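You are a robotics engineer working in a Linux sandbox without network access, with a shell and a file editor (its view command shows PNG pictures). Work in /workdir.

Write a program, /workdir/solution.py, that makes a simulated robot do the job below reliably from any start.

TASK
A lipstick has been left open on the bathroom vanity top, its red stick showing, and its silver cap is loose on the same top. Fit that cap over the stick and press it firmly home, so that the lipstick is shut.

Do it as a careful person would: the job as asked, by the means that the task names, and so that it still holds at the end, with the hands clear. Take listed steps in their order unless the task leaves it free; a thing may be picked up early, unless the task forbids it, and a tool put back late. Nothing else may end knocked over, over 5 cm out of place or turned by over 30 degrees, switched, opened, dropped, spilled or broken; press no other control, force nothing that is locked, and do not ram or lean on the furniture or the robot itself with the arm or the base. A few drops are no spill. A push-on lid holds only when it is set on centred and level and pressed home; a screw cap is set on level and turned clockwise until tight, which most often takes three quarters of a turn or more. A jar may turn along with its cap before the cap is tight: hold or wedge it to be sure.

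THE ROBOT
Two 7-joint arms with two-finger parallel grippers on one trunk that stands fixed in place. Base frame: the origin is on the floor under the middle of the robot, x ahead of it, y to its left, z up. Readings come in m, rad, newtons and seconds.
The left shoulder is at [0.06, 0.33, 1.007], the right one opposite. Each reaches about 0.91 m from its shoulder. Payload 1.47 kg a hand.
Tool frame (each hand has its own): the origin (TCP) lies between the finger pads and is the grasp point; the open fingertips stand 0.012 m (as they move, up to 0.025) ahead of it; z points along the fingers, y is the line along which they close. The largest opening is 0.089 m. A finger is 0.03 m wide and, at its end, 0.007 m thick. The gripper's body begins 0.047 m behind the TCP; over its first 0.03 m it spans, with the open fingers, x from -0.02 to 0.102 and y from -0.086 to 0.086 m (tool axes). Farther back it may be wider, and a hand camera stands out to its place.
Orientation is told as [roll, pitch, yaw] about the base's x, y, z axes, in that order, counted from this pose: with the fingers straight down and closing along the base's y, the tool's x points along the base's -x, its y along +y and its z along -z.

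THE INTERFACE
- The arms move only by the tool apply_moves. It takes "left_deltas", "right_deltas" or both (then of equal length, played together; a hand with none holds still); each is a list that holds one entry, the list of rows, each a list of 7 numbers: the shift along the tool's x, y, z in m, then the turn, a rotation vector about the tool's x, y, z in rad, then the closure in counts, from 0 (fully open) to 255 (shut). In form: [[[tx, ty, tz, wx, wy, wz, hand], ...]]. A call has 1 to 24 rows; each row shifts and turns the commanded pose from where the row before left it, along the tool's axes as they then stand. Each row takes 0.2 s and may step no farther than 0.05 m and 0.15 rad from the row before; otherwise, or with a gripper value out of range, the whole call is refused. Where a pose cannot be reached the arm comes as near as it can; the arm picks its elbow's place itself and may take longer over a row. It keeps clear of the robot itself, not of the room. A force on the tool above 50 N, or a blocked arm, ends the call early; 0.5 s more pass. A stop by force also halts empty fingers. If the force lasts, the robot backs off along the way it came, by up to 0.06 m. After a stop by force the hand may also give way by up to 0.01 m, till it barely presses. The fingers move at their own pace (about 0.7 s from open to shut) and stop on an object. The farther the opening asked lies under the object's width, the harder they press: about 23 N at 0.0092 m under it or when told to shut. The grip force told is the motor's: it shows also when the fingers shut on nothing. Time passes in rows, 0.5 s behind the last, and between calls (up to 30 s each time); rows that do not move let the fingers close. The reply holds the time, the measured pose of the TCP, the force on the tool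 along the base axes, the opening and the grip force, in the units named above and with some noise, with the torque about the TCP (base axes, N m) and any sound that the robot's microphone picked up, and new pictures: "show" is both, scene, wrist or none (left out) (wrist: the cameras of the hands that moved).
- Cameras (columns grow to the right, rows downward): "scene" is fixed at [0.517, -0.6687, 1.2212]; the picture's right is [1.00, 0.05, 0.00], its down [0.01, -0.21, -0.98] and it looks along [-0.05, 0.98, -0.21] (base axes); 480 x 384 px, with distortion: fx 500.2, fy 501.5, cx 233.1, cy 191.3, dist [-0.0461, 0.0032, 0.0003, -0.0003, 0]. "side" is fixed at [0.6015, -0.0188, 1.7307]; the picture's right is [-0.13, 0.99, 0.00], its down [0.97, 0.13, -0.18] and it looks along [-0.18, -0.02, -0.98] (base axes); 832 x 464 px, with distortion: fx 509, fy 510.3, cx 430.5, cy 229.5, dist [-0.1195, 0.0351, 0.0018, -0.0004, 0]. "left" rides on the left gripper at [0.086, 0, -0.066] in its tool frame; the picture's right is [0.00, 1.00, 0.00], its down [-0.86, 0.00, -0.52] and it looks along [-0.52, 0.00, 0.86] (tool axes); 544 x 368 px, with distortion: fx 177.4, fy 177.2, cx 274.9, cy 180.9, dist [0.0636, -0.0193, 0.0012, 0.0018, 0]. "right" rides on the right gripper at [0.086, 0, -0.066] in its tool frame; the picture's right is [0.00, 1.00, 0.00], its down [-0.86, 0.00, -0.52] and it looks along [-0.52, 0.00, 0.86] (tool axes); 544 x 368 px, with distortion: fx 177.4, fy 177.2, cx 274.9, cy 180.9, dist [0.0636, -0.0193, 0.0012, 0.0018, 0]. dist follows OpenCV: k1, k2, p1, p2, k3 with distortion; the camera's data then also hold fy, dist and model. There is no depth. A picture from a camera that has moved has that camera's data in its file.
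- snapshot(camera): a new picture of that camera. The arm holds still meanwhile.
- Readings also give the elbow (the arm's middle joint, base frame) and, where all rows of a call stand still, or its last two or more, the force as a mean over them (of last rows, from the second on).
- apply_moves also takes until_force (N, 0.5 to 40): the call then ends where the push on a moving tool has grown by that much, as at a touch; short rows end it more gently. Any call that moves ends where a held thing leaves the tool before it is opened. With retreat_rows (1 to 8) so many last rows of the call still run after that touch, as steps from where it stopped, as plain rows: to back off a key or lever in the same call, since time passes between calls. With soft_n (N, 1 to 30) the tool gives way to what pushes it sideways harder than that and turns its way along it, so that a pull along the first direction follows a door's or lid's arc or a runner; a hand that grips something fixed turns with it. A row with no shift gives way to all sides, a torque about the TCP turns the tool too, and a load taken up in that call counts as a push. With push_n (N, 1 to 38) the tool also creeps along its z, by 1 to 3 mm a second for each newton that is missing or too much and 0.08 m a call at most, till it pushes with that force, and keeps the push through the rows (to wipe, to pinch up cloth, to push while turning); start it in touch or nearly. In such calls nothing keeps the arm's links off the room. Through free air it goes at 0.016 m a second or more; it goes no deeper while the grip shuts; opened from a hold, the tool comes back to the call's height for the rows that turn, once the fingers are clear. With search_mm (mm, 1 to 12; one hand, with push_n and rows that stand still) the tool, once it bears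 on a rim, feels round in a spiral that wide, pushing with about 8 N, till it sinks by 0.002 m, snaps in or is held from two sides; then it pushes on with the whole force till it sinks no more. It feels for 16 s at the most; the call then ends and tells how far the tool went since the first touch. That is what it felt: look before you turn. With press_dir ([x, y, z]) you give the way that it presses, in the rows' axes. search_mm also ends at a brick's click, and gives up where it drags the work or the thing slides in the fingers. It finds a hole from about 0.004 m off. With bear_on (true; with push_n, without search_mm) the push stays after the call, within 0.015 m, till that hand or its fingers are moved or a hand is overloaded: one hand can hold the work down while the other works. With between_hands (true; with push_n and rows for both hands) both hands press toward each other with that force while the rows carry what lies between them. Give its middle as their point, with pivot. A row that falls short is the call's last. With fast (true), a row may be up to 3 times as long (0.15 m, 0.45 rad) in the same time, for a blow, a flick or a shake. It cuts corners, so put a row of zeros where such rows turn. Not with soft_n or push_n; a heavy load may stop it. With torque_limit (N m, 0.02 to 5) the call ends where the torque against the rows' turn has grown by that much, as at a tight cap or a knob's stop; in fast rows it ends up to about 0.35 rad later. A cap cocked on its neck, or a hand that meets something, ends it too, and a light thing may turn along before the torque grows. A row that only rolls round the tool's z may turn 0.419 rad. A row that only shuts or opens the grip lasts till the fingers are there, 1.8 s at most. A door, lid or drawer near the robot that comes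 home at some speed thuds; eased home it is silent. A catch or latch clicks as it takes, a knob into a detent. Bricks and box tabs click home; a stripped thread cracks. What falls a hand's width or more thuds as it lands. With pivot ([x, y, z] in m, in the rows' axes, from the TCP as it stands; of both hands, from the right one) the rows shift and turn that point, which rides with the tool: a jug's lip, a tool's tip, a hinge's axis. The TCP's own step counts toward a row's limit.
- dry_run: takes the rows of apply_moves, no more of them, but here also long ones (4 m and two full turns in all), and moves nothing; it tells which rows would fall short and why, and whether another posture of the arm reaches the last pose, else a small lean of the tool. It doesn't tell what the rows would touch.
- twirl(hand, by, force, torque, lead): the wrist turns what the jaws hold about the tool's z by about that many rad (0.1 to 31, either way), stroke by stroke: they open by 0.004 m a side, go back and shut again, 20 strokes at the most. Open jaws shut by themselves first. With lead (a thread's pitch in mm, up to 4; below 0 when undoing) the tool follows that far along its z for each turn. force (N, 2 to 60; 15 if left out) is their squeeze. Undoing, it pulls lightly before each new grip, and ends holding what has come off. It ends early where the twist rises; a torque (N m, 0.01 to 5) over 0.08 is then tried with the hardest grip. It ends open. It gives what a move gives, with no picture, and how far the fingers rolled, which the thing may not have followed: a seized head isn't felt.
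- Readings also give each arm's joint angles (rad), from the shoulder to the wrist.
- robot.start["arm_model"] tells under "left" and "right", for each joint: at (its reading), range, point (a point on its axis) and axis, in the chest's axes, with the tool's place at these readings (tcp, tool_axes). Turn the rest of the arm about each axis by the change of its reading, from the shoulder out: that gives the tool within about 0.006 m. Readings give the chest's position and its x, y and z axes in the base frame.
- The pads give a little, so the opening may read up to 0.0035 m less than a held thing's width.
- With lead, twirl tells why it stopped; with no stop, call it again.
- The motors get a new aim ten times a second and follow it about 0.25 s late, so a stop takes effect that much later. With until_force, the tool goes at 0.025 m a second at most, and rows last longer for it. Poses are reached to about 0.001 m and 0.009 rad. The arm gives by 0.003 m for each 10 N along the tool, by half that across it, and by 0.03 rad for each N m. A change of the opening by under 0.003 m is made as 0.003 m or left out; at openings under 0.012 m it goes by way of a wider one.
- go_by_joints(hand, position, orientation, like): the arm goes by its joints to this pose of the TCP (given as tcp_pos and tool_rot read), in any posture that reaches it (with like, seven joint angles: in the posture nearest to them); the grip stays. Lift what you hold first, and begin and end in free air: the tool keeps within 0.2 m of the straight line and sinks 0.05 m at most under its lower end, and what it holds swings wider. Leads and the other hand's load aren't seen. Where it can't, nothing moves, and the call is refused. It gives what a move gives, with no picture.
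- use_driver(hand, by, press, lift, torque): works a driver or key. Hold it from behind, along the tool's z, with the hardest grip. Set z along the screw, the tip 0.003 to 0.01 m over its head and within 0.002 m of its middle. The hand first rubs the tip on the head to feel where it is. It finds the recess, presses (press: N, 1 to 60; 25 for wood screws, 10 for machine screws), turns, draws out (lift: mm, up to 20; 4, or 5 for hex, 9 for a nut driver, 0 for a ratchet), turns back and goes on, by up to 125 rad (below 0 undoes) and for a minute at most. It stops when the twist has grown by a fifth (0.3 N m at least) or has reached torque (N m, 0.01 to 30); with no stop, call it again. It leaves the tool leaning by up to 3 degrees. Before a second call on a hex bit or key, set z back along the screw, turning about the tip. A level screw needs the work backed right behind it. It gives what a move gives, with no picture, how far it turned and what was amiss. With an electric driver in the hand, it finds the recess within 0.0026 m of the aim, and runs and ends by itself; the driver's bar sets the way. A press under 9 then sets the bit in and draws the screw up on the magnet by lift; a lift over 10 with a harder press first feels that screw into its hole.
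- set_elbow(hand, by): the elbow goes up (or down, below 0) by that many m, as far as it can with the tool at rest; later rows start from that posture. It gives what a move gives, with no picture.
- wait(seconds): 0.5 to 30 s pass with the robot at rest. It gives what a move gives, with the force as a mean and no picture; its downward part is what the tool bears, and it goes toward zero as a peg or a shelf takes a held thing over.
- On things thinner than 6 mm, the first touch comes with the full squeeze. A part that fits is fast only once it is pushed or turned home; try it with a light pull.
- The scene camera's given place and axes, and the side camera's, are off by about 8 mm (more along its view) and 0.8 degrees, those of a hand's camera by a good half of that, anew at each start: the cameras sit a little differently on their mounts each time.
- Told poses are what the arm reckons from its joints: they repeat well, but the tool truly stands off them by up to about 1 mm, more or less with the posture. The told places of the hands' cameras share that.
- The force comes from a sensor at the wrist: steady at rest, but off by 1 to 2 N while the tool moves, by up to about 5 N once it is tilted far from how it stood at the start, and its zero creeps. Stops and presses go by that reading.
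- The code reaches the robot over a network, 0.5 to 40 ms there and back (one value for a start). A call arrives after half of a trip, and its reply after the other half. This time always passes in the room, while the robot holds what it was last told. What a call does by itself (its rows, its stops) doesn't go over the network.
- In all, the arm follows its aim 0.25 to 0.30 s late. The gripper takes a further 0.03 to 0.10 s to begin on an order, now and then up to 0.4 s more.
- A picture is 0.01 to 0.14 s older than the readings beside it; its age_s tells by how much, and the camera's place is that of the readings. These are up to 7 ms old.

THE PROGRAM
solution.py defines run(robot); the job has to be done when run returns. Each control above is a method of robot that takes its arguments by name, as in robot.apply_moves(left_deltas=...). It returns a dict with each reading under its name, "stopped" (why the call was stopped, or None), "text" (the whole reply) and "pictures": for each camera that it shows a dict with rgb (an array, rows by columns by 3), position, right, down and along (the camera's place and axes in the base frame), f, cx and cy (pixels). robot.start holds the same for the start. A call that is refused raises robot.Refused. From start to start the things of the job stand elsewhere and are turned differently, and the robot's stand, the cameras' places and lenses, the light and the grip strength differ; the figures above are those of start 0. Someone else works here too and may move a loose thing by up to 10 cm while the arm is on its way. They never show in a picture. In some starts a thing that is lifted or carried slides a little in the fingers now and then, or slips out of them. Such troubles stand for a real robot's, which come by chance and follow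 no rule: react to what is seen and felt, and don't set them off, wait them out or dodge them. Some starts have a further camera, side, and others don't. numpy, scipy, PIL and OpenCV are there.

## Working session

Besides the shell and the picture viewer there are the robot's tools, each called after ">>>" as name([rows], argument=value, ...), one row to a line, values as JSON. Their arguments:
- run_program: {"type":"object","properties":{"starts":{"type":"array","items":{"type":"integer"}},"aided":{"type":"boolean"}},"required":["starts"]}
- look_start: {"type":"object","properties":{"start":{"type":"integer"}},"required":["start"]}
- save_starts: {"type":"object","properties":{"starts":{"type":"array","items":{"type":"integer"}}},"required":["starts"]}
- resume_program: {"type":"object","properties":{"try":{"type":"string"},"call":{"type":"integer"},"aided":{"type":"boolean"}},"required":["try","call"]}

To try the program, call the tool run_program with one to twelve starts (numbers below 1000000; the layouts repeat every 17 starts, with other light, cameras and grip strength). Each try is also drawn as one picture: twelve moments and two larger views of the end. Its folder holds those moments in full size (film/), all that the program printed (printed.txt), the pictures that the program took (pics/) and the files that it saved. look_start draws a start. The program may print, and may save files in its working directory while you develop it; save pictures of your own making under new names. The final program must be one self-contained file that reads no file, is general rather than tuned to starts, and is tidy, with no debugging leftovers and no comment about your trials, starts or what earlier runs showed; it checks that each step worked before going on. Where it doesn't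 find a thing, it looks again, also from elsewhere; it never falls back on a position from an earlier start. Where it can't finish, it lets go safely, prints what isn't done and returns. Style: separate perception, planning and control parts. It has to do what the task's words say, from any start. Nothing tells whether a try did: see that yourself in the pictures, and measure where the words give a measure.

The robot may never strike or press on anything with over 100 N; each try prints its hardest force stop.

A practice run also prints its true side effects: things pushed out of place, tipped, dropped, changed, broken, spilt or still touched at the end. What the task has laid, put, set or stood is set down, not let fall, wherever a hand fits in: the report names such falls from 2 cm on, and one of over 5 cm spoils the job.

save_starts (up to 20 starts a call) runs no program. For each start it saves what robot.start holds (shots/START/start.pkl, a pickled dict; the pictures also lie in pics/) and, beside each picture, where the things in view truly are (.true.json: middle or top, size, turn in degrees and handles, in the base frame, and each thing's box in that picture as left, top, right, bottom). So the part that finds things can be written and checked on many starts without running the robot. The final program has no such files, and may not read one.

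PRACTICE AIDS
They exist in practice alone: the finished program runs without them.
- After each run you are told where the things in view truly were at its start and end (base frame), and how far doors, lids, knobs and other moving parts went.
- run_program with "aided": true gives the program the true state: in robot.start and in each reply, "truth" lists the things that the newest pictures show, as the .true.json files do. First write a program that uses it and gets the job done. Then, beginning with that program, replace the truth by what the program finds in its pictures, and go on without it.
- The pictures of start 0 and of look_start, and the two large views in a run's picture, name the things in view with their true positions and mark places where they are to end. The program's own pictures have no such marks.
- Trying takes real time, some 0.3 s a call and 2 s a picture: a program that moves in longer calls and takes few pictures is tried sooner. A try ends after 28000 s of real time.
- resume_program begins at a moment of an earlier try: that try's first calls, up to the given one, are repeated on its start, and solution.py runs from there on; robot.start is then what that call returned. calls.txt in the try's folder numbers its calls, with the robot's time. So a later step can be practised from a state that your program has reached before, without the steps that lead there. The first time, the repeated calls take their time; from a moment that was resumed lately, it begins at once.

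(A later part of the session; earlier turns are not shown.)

```bash
cd /workdir/dev && cat src/p5_job.py; cat build.py; cat n.sh
```

```text
# ======================================================================================
# The job
# ======================================================================================

class Job:
    """Looks at how things stand, takes the next step from there, and checks what came of it."""

    ROUNDS = 14
    OPEN = 0.046
    OPEN_LENGTHWISE = 0.072

    def __init__(self, robot):
        self.hand = Hand(robot, "right")
        self.other_hand = Hand(robot, "left")
        self.mount = np.zeros(6)
        self.top = None         # the height of the vanity's top
        self.lipstick = None    # as last seen
        self.home = None        # the place where the cap was first seen
        self.held = None        # what the fingers hold, in the tool frame
        self.swell = 0.0        # how much wider the held cap's top shows than its model
        self.maybe_capped = False

    def run(self):
        self.other_hand.move(replace(self.other_hand.pose, position=LEFT_REST))
        for _ in range(self.ROUNDS):
            try:
                if self.next_step():
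                    return True
            except Setback as setback:
                print(f"Setback: {setback}.")
                self.let_go()
        return False

    def next_step(self):
        """Do what is due; True once the lipstick is seen shut."""
        if self.top is None:
            self.calibrate_camera()
        shut = self.find_shut_lipstick() if self.maybe_capped else None
        if shut and self.hand.heard_snap:
            return True
        if shut:
            self.press_on_top(shut)
            return False
        self.hand.heard_snap = False
        cap = self.find_cap()
        if cap.stands:
            self.pick_up(cap)
            self.put_on()
        else:
            self.tend_lying_cap(cap)
        return False

    # ---- getting about ----

    def rise(self):
        if self.top is not None and self.hand.pose.position[2] < self.top + CRUISE - 0.005:
            self.hand.move(self.over(self.hand.pose), stride=0.02)

    def travel(self, goal):
        """Go to a pose at or above cruising height, rising first if the hand is lower."""
        self.rise()
        self.hand.move(goal)

    def over(self, pose, height=CRUISE):
        return pose.shifted((self.top + height - pose.position[2]) * UP)

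    def choose(self, poses, opening, least=0.0):
        """The first of the poses that has room beside the lipstick and is within reach; or None."""
        usable = roomy(poses, opening, self.lipstick, least)
        return next((pose for pose in usable if self.hand.reaches(self.over(pose), pose)), None)

    # ---- looking ----

    def look(self):
        return View(self.hand.picture(), self.mount)

    def views_from(self, poses):
        """A view from each pose that is within reach."""
        self.rise()
        if self.held is None:
            self.hand.set_opening(Hand.WIDEST)
        for pose in poses:
            if self.hand.reaches(pose):
                self.hand.move(pose)
                yield self.look()

    def calibrate_camera(self):
        """Find the lipstick; from several looks at it, learn the camera's mount and the top's height."""
        views, lipstick = [], None
        for view in self.views_from(survey_poses()):
            lipstick = next(filter(None, (triangulate_stick(earlier, view) for earlier in views)), None)
            views.append(view)
            if lipstick:
                break
        else:
            raise Setback("the open lipstick is nowhere to be seen")
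        sightings = []
        for view in self.views_from(calibration_poses(lipstick.foot)):
            seen = find_stick(view, lipstick.foot[2])
            if seen:
                sightings.append((view, view.project(seen.at(STICK_MIDDLE))))
        if len(sightings) < 5:
            raise Setback("the lipstick did not show from enough sides")
        mount, middle, miss = calibrate(sightings, lipstick.at(STICK_MIDDLE))
        if miss > 1.2:
            raise Setback("the looks at the lipstick do not agree")
        self.mount, self.top = mount, middle[2] - STICK_MIDDLE
        self.lipstick = replace(lipstick, foot=middle - STICK_MIDDLE * UP)

    def sight_lipstick(self, view):
        seen = find_stick(view, self.top)
        self.lipstick = seen or self.lipstick
        return seen

    def find_lipstick(self):
        if not any(self.sight_lipstick(view) for view in self.views_from(survey_poses())):
            raise Setback("the open lipstick is nowhere to be seen")

    def look_past_lipstick(self, poses):
        """Views with the lipstick painted out, so that it cannot be taken for the cap."""
        for view in self.views_from(poses):
            self.sight_lipstick(view)
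            yield view.without(self.lipstick)

    def find_cap(self):
        """Survey the top, then take a close look at each likely place."""
        views, tried = [], []
        for view in self.look_past_lipstick(survey_poses()):
            places = [place for earlier in views[::-1] for place in likely_caps(earlier, view, self.top)]
            views.append(view)
            for place in places:
                if all(apart(place, other) > 0.02 for other in tried):
                    tried.append(place)
                    cap = self.inspect(level(place) + self.top * UP)
                    if cap:
                        self.home = level(cap.middle) + self.top * UP if self.home is None else self.home
                        return cap
        raise Setback("the cap is nowhere to be seen")

    def inspect(self, place):
        """The cap, if two close looks show it near that place; or None."""
        views = list(self.look_past_lipstick(close_look_poses(place)))
        found = fit_cap(views, place, self.top, 0.025) if len(views) > 1 else None
        return found.thing if found and found.score > 0.45 else None

    def find_shut_lipstick(self):
        """The cap, if close looks show it on the lipstick with the stick out of sight; or None."""
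        views = list(self.views_from(close_look_poses(self.lipstick.foot)))
        if views and not any(self.sight_lipstick(view) for view in views):
            found = fit_standing(views, CAP_TOP, Thing(self.lipstick.at(SHOULDER), UP, CAP_LENGTH), 0.02)
            if found.score > 0.45:
                return found.thing
        self.maybe_capped = False
        return None

    # ---- taking and leaving ----

    def take(self, grasp, thing, width):
        """Go down to a grasp, which the open hand is above, and shut the fingers on the thing."""
        if self.hand.lower(grasp, stride=0.005):
            if self.hand.pose.position[2] > grasp.position[2] + 0.005:
                raise Setback("the fingers met something on their way down")
            self.hand.ease()
            self.hand.move(self.hand.pose.shifted(0.002 * UP))
        self.hand.grip(0.0)
        if not self.hand.holds(width):
            raise Setback("the fingers missed their hold")
        self.held = self.hand.pose.to_tool(thing)

    def check_hold(self):
        if self.hand.is_empty:
            raise Setback("the cap slipped out of the fingers")

    def set_down(self, place):
        """Carry what is held to a pose, lower it till the top bears it, and let go."""
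        self.travel(self.over(place))
        self.check_hold()
        self.hand.move(place.shifted(0.02 * UP), stride=0.02)
        self.hand.zero_force()
        self.hand.lower(place.shifted(-0.006 * UP), stride=0.001)
        self.hand.ease()
        self.release()

    def release(self):
        self.hand.grip(min(self.hand.read("opening") + 0.02, Hand.WIDEST))
        self.held = None
        self.rise()

    def let_go(self):
        """Stand a held cap on a free spot, so that the next round starts with an empty hand."""
        if self.held is None or self.hand.is_empty:
            self.held = None
            return
        try:
            spots = free_spots(self.home, self.lipstick)
            self.set_down(self.choose(standing_places(self.held, spots), self.OPEN))
        except Setback as setback:
            print(f"Setback: {setback}.")

    # ---- the standing cap ----

    def pick_up(self, cap):
        outermost = self.lipstick.at(CRUISE) + 0.02 * heading(bearing(self.lipstick.foot))
        leans = (lean for lean in LEANS if self.hand.reaches(leaning(outermost, bearing(outermost), lean)))
        grasp = self.choose(standing_grasps(cap, next(leans, LEANS[-1])), self.OPEN, least=-0.002)
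        if grasp is None:
            raise Setback("the hand has no way to the cap")
        self.hand.set_opening(self.OPEN)
        self.travel(self.over(grasp))
        self.hand.move(self.over(grasp, 0.085))
        found = fit_standing([self.look()], CAP_TOP, cap, 0.006)
        if found.score < 0.45:
            raise Setback("the cap is no longer where it was")
        self.take(grasp.shifted(found.thing.foot - cap.foot), found.thing, 2 * RADIUS)

        # The flat pads have centred the cap and stood it square between them.
        gripped = fit_held_top(self.look(), found.thing, swell=None)
        if gripped.score < 0.35:
            raise Setback("the cap does not show between the fingers")
        held = self.hand.pose.to_tool(gripped.thing)
        self.held, self.swell = replace(held, axis=unit(held.axis * (1, 0, 1))), gripped.swell

    def fitting_pose(self, height, back=0.0):
        """The pose with the held cap upright over the lipstick, its mouth at that height."""
        azimuth = bearing(self.lipstick.foot)
        return upright(self.held, self.lipstick.at(height) - back * heading(azimuth), azimuth)

    def has_slid(self):
        """Whether a new picture shows the held cap's top off its place in the fingers."""
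        self.check_hold()
        cap = self.hand.pose.to_base(self.held)
        found = fit_held_top(self.look(), cap, self.swell)
        return found.score < 0.35 or apart(found.thing.top, cap.top) > 0.0008

    def line_up(self):
        """Measure the lipstick and the cap's seat in the fingers, and bring the mouth over the stick."""
        height = CRUISE - GRIP_HEIGHT
        for _ in range(6):
            before = self.fitting_pose(height, back=0.04)
            if not self.hand.reaches(before, self.fitting_pose(height), self.fitting_pose(SHOULDER)):
                raise Setback("with the cap held like this, the lipstick is out of reach")
            self.travel(before)
            self.maybe_capped = True
            self.check_hold()
            view = self.look()
            held = measure_held_cap(view, self.hand.pose, self.held, self.swell)
            if held is None:
                raise Setback("the cap sits askew in the fingers")
            self.held = held
            if not self.sight_lipstick(view):
                self.find_lipstick()
                continue
            after = self.fitting_pose(height, back=0.04)
            if apart(before.position, after.position) > 0.004 or before.axes[:, 2] @ after.axes[:, 2] < 0.9995:
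                continue
            self.hand.move(self.fitting_pose(height, back=0.025))
            nearer = fit_stick([view, self.look()], self.lipstick.at(STICK_MIDDLE))
            if nearer is None:
                continue
            self.lipstick = nearer.thing
            self.hand.move(self.fitting_pose(height))
            if not self.has_slid():
                return
        raise Setback("the cap and the lipstick do not stay lined up")

    def slide_on(self):
        """Lower the cap over the stick, feeling round if it catches; True once it rests near home."""
        rings = [(0.0, 1), (0.0008, 4), (0.0015, 6)]
        offsets = [far * heading(bearing(self.lipstick.foot) + 2 * np.pi * k / count)
                   for far, count in rings for k in range(count)]
        self.hand.zero_force()
        for offset in offsets:
            touched = self.hand.press(self.fitting_pose(SHOULDER - 0.006).shifted(offset), 2)
            self.check_hold()
            mouth = self.hand.pose.to_base(self.held).foot[2] - self.top
            if not touched or mouth > SLEEVE_TOP + 0.006:
                return False
            if mouth < SHOULDER + 0.008:
                return True
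            self.hand.ease()
            self.hand.move(self.hand.pose.shifted(0.005 * UP))
            if self.has_slid():
                return False
        return False

    def put_on(self):
        """Fit the held cap over the stick and press it as hard as the grip can bear."""
        for _ in range(3):
            self.line_up()
            if self.slide_on():
                firm = min(0.65 * self.hand.read("gripper_force"), 20)
                self.hand.press(self.hand.pose.shifted(-0.004 * UP), firm)
                self.hand.ease()
                self.release()
                return
        raise Setback("the cap does not go over the stick")

    def press_on_top(self, cap):
        """Press a cap that sits on the lipstick home with the shut fingertips."""
        poses = [leaning(cap.top, bearing(cap.top), lean, FINGERTIP_EDGE) for lean in LEANS]
        pose = next((pose for pose in poses if self.hand.reaches(self.over(pose), pose)), None)
        if pose is None:
            raise Setback("the lipstick is out of reach")
        self.hand.set_opening(0.0)
        self.travel(self.over(pose))
        self.hand.move(pose.shifted(0.008 * UP))
        self.hand.zero_force()
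        if not self.hand.press(pose.shifted(-0.008 * UP), 2):
            raise Setback("the fingertips missed the cap")
        lowest = self.hand.pose.shifted(-0.005 * UP)
        for load in (15, 20, 25, 30, 35, 39):
            if not self.hand.press(lowest, load) or self.hand.heard_snap:
                break
        self.hand.ease()

    # ---- the lying cap ----

    def find_mouth(self, cap):
        """The lying cap with its foot at the open end, which shows as a dark hole."""
        ends = [cap, Thing(cap.top, -cap.axis, CAP_LENGTH)]
        for end, other in sorted([ends, ends[::-1]], key=lambda pair: apart(pair[0].foot, RIGHT_SHOULDER)):
            for view in self.views_from(end_look_poses(end)):
                return end if end_darkness(view, end) > 0.65 else other
        raise Setback("the cap's ends cannot be looked at")

    def tend_lying_cap(self, cap):
        """Stand a lying cap on its mouth; if it lies badly for that, lay it better first."""
        cap = self.find_mouth(cap)
        spots = free_spots(self.home, self.lipstick)
        grasp = self.choose([raising_grasp(cap, 0.031)], self.OPEN, least=0.005)
        place = grasp and self.choose(standing_places(grasp.to_tool(cap), spots), self.OPEN, least=0.01)
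        opening, width = self.OPEN, 2 * RADIUS
        if not place:
            grasp = self.choose(shifting_grasps(cap, (0, np.pi)), opening)
            if not grasp:
                opening, width = self.OPEN_LENGTHWISE, CAP_LENGTH
                grasp = self.choose(shifting_grasps(cap, (np.pi / 2, -np.pi / 2)), opening)
            place = grasp and self.choose(lying_places(grasp, cap, spots), opening, least=0.01)
        if not place:
            raise Setback("the hand has no way to the lying cap")
        self.hand.set_opening(opening)
        self.travel(self.over(grasp))
        self.hand.move(grasp.shifted(0.05 * UP))
        self.take(grasp, cap, width)
        self.set_down(place)


def run(robot):
    job = Job(robot)
    if job.run():
        job.travel(survey_poses()[0])
        print("Done: the cap is on the lipstick and has snapped home.")
    else:
        print("Not done: the lipstick is not shut.")
import glob,sys,os
H=os.path.dirname(os.path.abspath(__file__))
s=''.join(open(f).read() for f in sorted(glob.glob(H+'/src/p*.py')))
if 'final' not in sys.argv:
    hook=open(H+'/'+sys.argv[1]).read() if len(sys.argv)>1 else ''
    s+=open(H+'/shim.py').read().replace('#HOOK',hook)
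open(H+'/../solution.py','w').write(s); compile(s,'s','exec'); print(len(s.splitlines()),'lines')
#!/bin/bash
# n.sh run from to
sed -n "$2,$3p" /workdir/runs/$1/notes.txt | grep -v "dry every" | sed -E "s/right joints allow a turn about the tool's z of: \[[^]]*\]//; s/_run_module_as_main\///; s/_run_code\///; s/\/play//; s/\/look\/picture//; s/\[ +0\. +0\. 1000\.\]/^/" | cut -c1-${4:-200}
```

```bash
cd /workdir/dev && cat src/p1_view.py src/p2_find.py
```

```text
# ======================================================================================
# Perception
# ======================================================================================

class View:
    """A picture of the hand's camera, with the geometry and edge maps to measure in it."""

    def __init__(self, picture, mount):
        self.picture = picture
        told = np.column_stack([picture["right"], picture["down"], picture["along"]])
        self.told_axes = Rotation.from_matrix(told).as_matrix()
        self.told_eye = np.asarray(picture["position"], float)
        self.focal = np.array([picture["f"], picture.get("fy", picture["f"])])
        self.centre = np.array([picture["cx"], picture["cy"]])
        self.distortion = np.asarray(picture.get("dist", np.zeros(5)), float)
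        self.remount(mount)

    def remount(self, mount):
        """Apply the camera's error on its mount: a rotation vector and a shift."""
        self.mount = mount
        self.axes = self.told_axes @ Rotation.from_rotvec(mount[:3]).as_matrix()
        self.eye = self.told_eye + self.told_axes @ mount[3:]

    def without(self, thing):
        """The same view with a thing painted out."""
        rim = outline(self, ((0.0, RADIUS + 0.003), (thing.length + 0.003, RADIUS)), thing).pixels
        mask = np.zeros(self.picture["rgb"].shape[:2], np.uint8)
        cv2.fillConvexPoly(mask, cv2.convexHull(rim.round().astype(np.int32)), 1)
        rgb = cv2.inpaint(np.ascontiguousarray(self.picture["rgb"], np.uint8), mask, 5, cv2.INPAINT_TELEA)
        return View({**self.picture, "rgb": rgb}, self.mount)

    def project(self, points):
        local = (points - self.eye) @ self.axes
        depth = np.maximum(local[..., 2], 1e-3)
        x, y = local[..., 0] / depth, local[..., 1] / depth
        k1, k2, p1, p2, k3 = self.distortion
        r2 = np.minimum(x * x + y * y, 3.5)
        radial = 1 + r2 * (k1 + r2 * (k2 + r2 * k3))
        bent = np.stack([x * radial + 2 * p1 * x * y + p2 * (r2 + 2 * x * x),
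                         y * radial + 2 * p2 * x * y + p1 * (r2 + 2 * y * y)], axis=-1)
        return bent * self.focal + self.centre

    def ray(self, pixel):
        bent = (np.asarray(pixel, float) - self.centre) / self.focal
        flat = cv2.undistortPoints(bent.reshape(1, 1, 2), np.eye(3), self.distortion)
        return unit(self.axes @ np.append(flat.ravel(), 1.0))

    def cast(self, pixel, height):
        """Where a pixel's ray meets the level plane at that height."""
        ray = self.ray(pixel)
        return self.eye + ray * (height - self.eye[2]) / min(ray[2], -1e-3)

    @cached_property
    def balanced(self):
        """The colours in units of the pale top, which fills the brighter half of the view."""
        rgb = self.picture["rgb"].astype(np.float32)
        pixels = rgb[::4, ::4].reshape(-1, 3)
        brightness = pixels.sum(axis=1)
        return rgb / np.median(pixels[brightness >= np.median(brightness)], axis=0)

    @cached_property
    def grey(self):
        """Brightness, without the thin glints of polished edges."""
        grey = cv2.GaussianBlur(self.balanced.mean(axis=2), (0, 0), 0.5)
        return Channel(cv2.morphologyEx(grey, cv2.MORPH_OPEN, np.ones((3, 3), np.uint8)), 0.004, False)

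    @cached_property
    def red(self):
        """Redness, weighed so that gold, silver and the top all come out near zero."""
        return Channel(self.balanced @ np.array([1.0, -1.35, 0.35], np.float32), 0.015, True)


def sample(image, pixels):
    """The image's values at an array of (column, row) places; zero outside of it."""
    flat = pixels.reshape(-1, 2).astype(np.float32)
    width = 1024
    grid = np.resize(flat, (-(-len(flat) // width), width, 2))
    values = cv2.remap(image, grid, None, cv2.INTER_LINEAR).reshape(-1, *image.shape[2:])
    return values[:len(flat)].reshape(pixels.shape[:-1] + image.shape[2:])


def peaks(image, least, most):
    """The pixels of an image's highest local peaks."""
    rows, columns = np.nonzero((image >= cv2.dilate(image, np.ones((15, 15), np.uint8))) & (image > least))
    order = np.argsort(-image[rows, columns])[:most]
    return np.column_stack([columns, rows])[order].astype(float)


@dataclass
class Outline:
    """Points of a model's edges in a picture, their outward normals and lengths."""
    pixels: np.ndarray
    normals: np.ndarray
    lengths: np.ndarray


def outline(view, profile, thing, count=36):
    """The edges that a convex round part shows; the thing may hold arrays of poses."""
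    heights, radii = np.array(profile).T
    foot, axis = (v[..., None, :] for v in np.broadcast_arrays(thing.foot, thing.axis))
    eye_height = np.sum((view.eye - foot) * axis, axis=-1)
    outward = view.eye - foot - eye_height[..., None] * axis
    distance = np.maximum(np.linalg.norm(outward, axis=-1), 1e-6)
    near = unit(outward + 1e-9)
    across = np.cross(axis, near)

    def surface(height, radius, angle):
        spoke = np.cos(angle)[..., None] * near + np.sin(angle)[..., None] * across
        return foot + np.asarray(height)[..., None] * axis + np.asarray(radius)[..., None] * spoke

    # A band of the surface faces the camera where the cosine of the angle passes its limit.
    slopes = np.diff(radii) / np.diff(heights)
    walls = [(r + s * (eye_height - h)) / distance for h, r, s in zip(heights, radii, slopes)]
    limits = [np.where(eye_height < heights[0], -2, 2), *walls,
              np.where(eye_height > heights[-1], -2, 2)]
    steps = np.linspace(0, 2 * np.pi, count + 1)
    cosines = np.cos(steps[:-1] + np.pi / count)
    lines = []
    for k, (height, radius) in enumerate(profile):
        below, above = cosines > limits[k], cosines > limits[k + 1]
        lines.append((surface(height, radius, steps), below != above))
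    part = np.linspace(0, 1, count // 4 + 1)
    for (k, limit), side in product(enumerate(walls), (1, -1)):
        angle = side * np.arccos(np.clip(limit, -1, 1))
        wall = surface(heights[k] + part * (heights[k + 1] - heights[k]),
                       radii[k] + part * (radii[k + 1] - radii[k]), angle)
        lines.append((wall, np.abs(limit) < 1))

    pixels, tangents, lengths = [], [], []
    for points, seen in lines:
        corners = view.project(points)
        pixels.append((corners[..., 1:, :] + corners[..., :-1, :]) / 2)
        tangents.append(np.diff(corners, axis=-2))
        lengths.append(np.linalg.norm(tangents[-1], axis=-1) * seen)
    pixels = np.concatenate(pixels, axis=-2)
    normals = unit(np.concatenate(tangents, axis=-2)[..., ::-1] * (1, -1))
    middle = view.project(foot + heights.mean() * axis)
    normals *= np.sign(np.sum(normals * (pixels - middle), axis=-1, keepdims=True))
    return Outline(pixels, normals, np.concatenate(lengths, axis=-1))


class Channel:
    """One channel of a picture and its edges. A signed one only counts edges higher inside."""

    def __init__(self, image, floor, signed):
        self.image = cv2.GaussianBlur(image, (0, 0), 0.7)
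        self.gradient = np.dstack([cv2.Scharr(self.image, cv2.CV_32F, dx, 1 - dx) / 32 for dx in (1, 0)])
        grain = float(np.median(np.linalg.norm(self.gradient[::3, ::3], axis=2)))
        self.floor = max(floor, 1.5 * grain)
        self.signed = signed

    def score(self, edges, swell=0.0):
        """The share of an outline that lies on edges which run its way."""
        gradient = sample(self.gradient, edges.pixels + swell * edges.normals)
        inward = -np.sum(gradient * edges.normals, axis=-1)
        power = np.sum(gradient ** 2, axis=-1)
        agreeing = inward * np.abs(inward) if self.signed else 2 * inward ** 2 - power
        evidence = agreeing / (power + self.floor ** 2)
        return np.sum(evidence * edges.lengths, axis=-1) / np.maximum(edges.lengths.sum(axis=-1), 1e-6)

    def misses(self, edges, swell):
        """How far out (pixels) the picture's edge lies from each point, and how clear it is."""
        offsets = np.linspace(-2.5, 2.5, 21)[:, None]
        probes = edges.pixels + (swell + offsets)[..., None] * edges.normals
        inward = -np.sum(sample(self.gradient, probes) * edges.normals, axis=-1)
        steepness = inward if self.signed else np.abs(inward)
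        peak = np.maximum(steepness.max(axis=0), 1e-6)
        crest = np.maximum(steepness - 0.6 * peak, 0) + 1e-9
        return np.sum(crest * offsets, axis=0) / crest.sum(axis=0), 1 / (1 + (2 * self.floor / peak) ** 2)


@dataclass(frozen=True)
class Part:
    """Something to look for: its profile as (height, radius) pairs and the channel that shows it.

    Of its edges only those count whose normal's downward component lies within facing.
    """
    profile: tuple
    channel: str
    facing: tuple = ((-1.0, 1.0),)

    def edges(self, view, thing):
        edges = outline(view, self.profile, thing)
        down = edges.normals[..., 1]
        wanted = np.any([(low <= down) & (down <= high) for low, high in self.facing], axis=0)
        return replace(edges, lengths=edges.lengths * wanted)


STICK = Part(((SLEEVE_TOP, 0.0056), (0.058, 0.0056), (LIPSTICK_LENGTH, 0.0018)), "red")
CAP_TOP = Part(((CAP_LENGTH, 0.0100),), "grey")
HELD_TOP = replace(CAP_TOP, facing=((-1.0, -0.5), (0.5, 1.0)))
HELD_MOUTH = Part(((0.0, 0.0103),), "grey", facing=((-1.0, -0.6),))


@dataclass
class Fit:
    """Where a thing fits, how well (0 to 1) in its two best views, and how much wider (pixels) it shows."""
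    thing: Thing
    score: float
    swell: float = 0.0


def fit(views, part, place, reach, step, swell=None):
    """Lay a part's outline on the edges of the views: first on a grid, then to a fraction of a pixel.

    place turns an array of parameters into a thing; each is tried up to its reach, by its step.
    The swell is fitted too unless it is given.
    """
    channels = [getattr(view, part.channel) for view in views]
    spans = [size * np.arange(-round(far / size), round(far / size) + 1) for far, size in zip(reach, step)]
    grid = np.stack(np.meshgrid(*spans), axis=-1).reshape(-1, len(step))
    free, swell = swell is None, swell or 0.0

    def scores(values):
        return [c.score(part.edges(view, place(values)), swell) for view, c in zip(views, channels)]

    best = grid[np.argmax(np.sum(scores(grid), axis=0))]
    for spread in (2.0, 1.0, 0.6, 0.5, 0.5):
        normal, pull = 0.05 * np.eye(len(step) + 1), np.zeros(len(step) + 1)
        for view, channel in zip(views, channels):
            edges = part.edges(view, place(best))
            nudged = part.edges(view, place(best + 0.001 * np.diag(step)))
            slopes = np.sum((nudged.pixels - edges.pixels) * edges.normals, axis=-1) / 0.001
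            slopes = np.vstack([slopes, np.full(slopes.shape[1], float(free))])
            misses, clearness = channel.misses(edges, swell)
            weighted = slopes * edges.lengths * clearness / (1 + (misses / spread) ** 2)
            normal, pull = normal + weighted @ slopes.T, pull + weighted @ misses
        change = np.linalg.solve(normal, pull)
        best, swell = best + change[:-1] * step, swell + change[-1]
    return Fit(place(best), float(min(sorted(scores(best))[-2:])), swell)


def fit_standing(views, part, thing, reach):
    """Find an upright thing near a place, at that place's height."""
    def place(shift):
        return replace(thing, foot=thing.foot + shift @ np.eye(2, 3))

    return fit(views, part, place, (reach, reach), (0.001, 0.001))


def fit_lying_cap(views, near, reach):
    """Find a lying cap near a place by the streaks along it and the edges across its ends."""
    pad = 38
    half = round(reach * 1000) + pad
    y, x = np.mgrid[-half:half + 1, -half:half + 1] / 1000
    plane = near + np.dstack([x, y, np.zeros_like(x)])
    grain = 0
    for view in views:
        patch = sample(view.grey.image, view.project(plane))
        down, across = np.gradient(patch - cv2.GaussianBlur(patch, (0, 0), 2.0))
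        slope = across + 1j * down
        grain += slope ** 2 / (np.abs(slope) ** 2 + 0.0025 ** 2) / len(views)

    offsets = (x + 1j * y)[half - pad:half + pad + 1, half - pad:half + pad + 1]
    fits = []
    for azimuth in np.arange(0, np.pi, np.pi / 45):
        turned = offsets * np.exp(-1j * azimuth)
        beyond, aside = np.abs(turned.real) - CAP_LENGTH / 2, np.abs(turned.imag) - RADIUS
        body = (beyond < -0.0015) & (aside < 0.001)
        ends = (beyond < 0.0025) & (aside < -0.0015) & ~body
        past = (beyond > 0.0025) & (beyond < 0.012) & (aside < 0.001)
        kernel = body / body.sum() - 0.5 * ends / ends.sum() - 0.5 * past / past.sum()
        scores = cv2.filter2D(-(grain * np.exp(-2j * azimuth)).real, -1, kernel)[pad:-pad, pad:-pad]
        middle = plane[pad:-pad, pad:-pad].reshape(-1, 3)[np.argmax(scores)]
        axis = heading(azimuth)
        fits.append(Fit(Thing(middle - axis * CAP_LENGTH / 2, axis, CAP_LENGTH), float(scores.max())))
    return max(fits, key=lambda each: each.score)


def fit_cap(views, near, top, reach):
    """The better fit of a standing and of a lying cap near a place on the top."""
    spot = level(near) + top * UP
    standing = fit_standing(views, CAP_TOP, Thing(spot, UP, CAP_LENGTH), reach)
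    lying = fit_lying_cap(views, spot + RADIUS * UP, reach)
    return standing if standing.score > lying.score else lying


def end_darkness(view, cap):
    """How much darker than the cap's surroundings the middle of its foot end is (0 to 1)."""
    slack = np.linspace(-0.005, 0.005, 7)
    places = [cap.at(along) + aside * np.cross(UP, cap.axis) for along, aside in product(slack, slack)]
    around = cap.middle + 0.045 * heading(np.linspace(0, 2 * np.pi, 24))
    end, surroundings = (sample(view.grey.image, view.project(np.array(p))) for p in (places, around))
    return 1 - float(end.min() / np.median(surroundings))


def red_spots(view):
    """The pixels of small red things."""
    red = view.red.image
    return peaks(cv2.GaussianBlur(red, (0, 0), 1.5) - cv2.GaussianBlur(red, (0, 0), 8), 0.08, 8)


def lone_spots(view):
    """The pixels of small things on a plain surface, in the half that the fingers leave free."""
    power = np.sum(view.grey.gradient ** 2, axis=2)
    busy = power / (power + (2 * view.grey.floor) ** 2)
    radii = np.hypot(*np.mgrid[-32:33, -32:33])
    inner, ring = radii < 11, (radii > 24) & (radii < 32)
    kernel = inner / inner.sum() - 1.2 * ring / ring.sum()
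    return peaks(cv2.filter2D(busy, -1, kernel)[:len(busy) // 2], 0.03, 10)


def crossings(first, second, spots, gap):
    """The points at which the rays through the spots of two views meet, within a gap."""
    for one, other in product(spots(first), spots(second)):
        rays = np.column_stack([first.ray(one), -second.ray(other)])
        ranges = np.linalg.lstsq(rays, second.eye - first.eye, rcond=None)[0]
        points = first.eye + ranges[0] * rays[:, 0], second.eye - ranges[1] * rays[:, 1]
        if 0.1 < min(ranges) and max(ranges) < 0.7 and np.linalg.norm(points[0] - points[1]) < gap:
            yield (points[0] + points[1]) / 2


def fit_stick(views, middle):
    """The fit of an upright, open lipstick whose stick's middle is near that point; or None."""
    found = fit_standing(views, STICK, Thing(middle - STICK_MIDDLE * UP, UP, LIPSTICK_LENGTH), 0.008)
    return found if found.score > 0.7 and abs(found.swell + 0.4) < 1.2 else None


def best_thing(fits):
    best = max(filter(None, fits), key=lambda each: each.score, default=None)
    return best and best.thing


def find_stick(view, top):
    """An open lipstick that stands on the top anywhere in the view; or None."""
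    return best_thing(fit_stick([view], view.cast(pixel, top + STICK_MIDDLE)) for pixel in red_spots(view))


def triangulate_stick(first, second):
    """An open lipstick that two views agree on, at whatever height; or None."""
    return best_thing(fit_stick([view], point) for point in crossings(first, second, red_spots, 0.012)
                      for view in (first, second))


def likely_caps(first, second, top):
    """The places where two views agree on something like the cap, the most likely first."""
    points = [p for p in crossings(first, second, lone_spots, 0.025) if -0.05 < p[2] - top < 0.09]
    fits = [fit_cap([first, second], first.cast(first.project(p), top + 0.02), top, 0.03) for p in points]
    return [each.thing.middle for each in sorted(fits, key=lambda each: -each.score) if each.score > 0.3]


def calibrate(sightings, point):
    """The camera's error on its mount and the place of a point, from (view, pixel) sightings of it.

    Also gives the largest miss that remains, in pixels.
    """
    usual_error = np.array([0.008, 0.008, 0.008, 0.004, 0.004, 0.008])
    noise = 0.25

    def residuals(values):
        for view, _ in sightings:
            view.remount(values[:6])
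        misses = [(view.project(values[6:]) - pixel) / noise for view, pixel in sightings]
        return np.concatenate([*misses, values[:6] / usual_error])

    solved = least_squares(residuals, np.append(np.zeros(6), point), x_scale=1e-3, loss="soft_l1")
    misses = noise * np.linalg.norm(solved.fun[:-6].reshape(-1, 2), axis=1)
    return solved.x[:6], solved.x[6:], float(misses.max())


def fit_held_top(view, cap, swell, sinking=0.0):
    """Find the top of the held cap; it is taken to be at its height unless sinking is allowed."""
    freedoms = 3 if sinking else 2

    def place(shift):
        return replace(cap, foot=cap.foot + shift @ np.eye(freedoms, 3))

    reach, step = (0.006, 0.006, sinking), (0.0005, 0.0005, 0.002)
    return fit([view], HELD_TOP, place, reach[:freedoms], step[:freedoms], swell)


def fit_held_mouth(view, cap, hinge):
    """Find how the held cap has swung about its top; the flat finger pads leave it one hinge."""
    swing = np.cross(hinge, cap.axis)

    def place(angle):
        axis = cap.axis * np.cos(angle) + swing * np.sin(angle)
        return Thing(cap.top - axis * CAP_LENGTH, axis, CAP_LENGTH)

    return fit([view], HELD_MOUTH, place, (0.2,), (0.01,), swell=0.0)


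def measure_held_cap(view, pose, held, swell):
    """How the cap sits in the fingers now, in the tool frame; None if it does not show as it should."""
    before = pose.to_base(held)
    for sinking in (0.0, 0.008):
        top = fit_held_top(view, before, swell, sinking)
        mouth = fit_held_mouth(view, top.thing, pose.axes[:, 1])
        cap = mouth.thing if mouth.score > 0.6 else top.thing
        if max(apart(cap.foot, before.foot), apart(cap.top, before.top)) < 0.001:
            break
    return pose.to_tool(cap) if top.score > 0.35 else None
```

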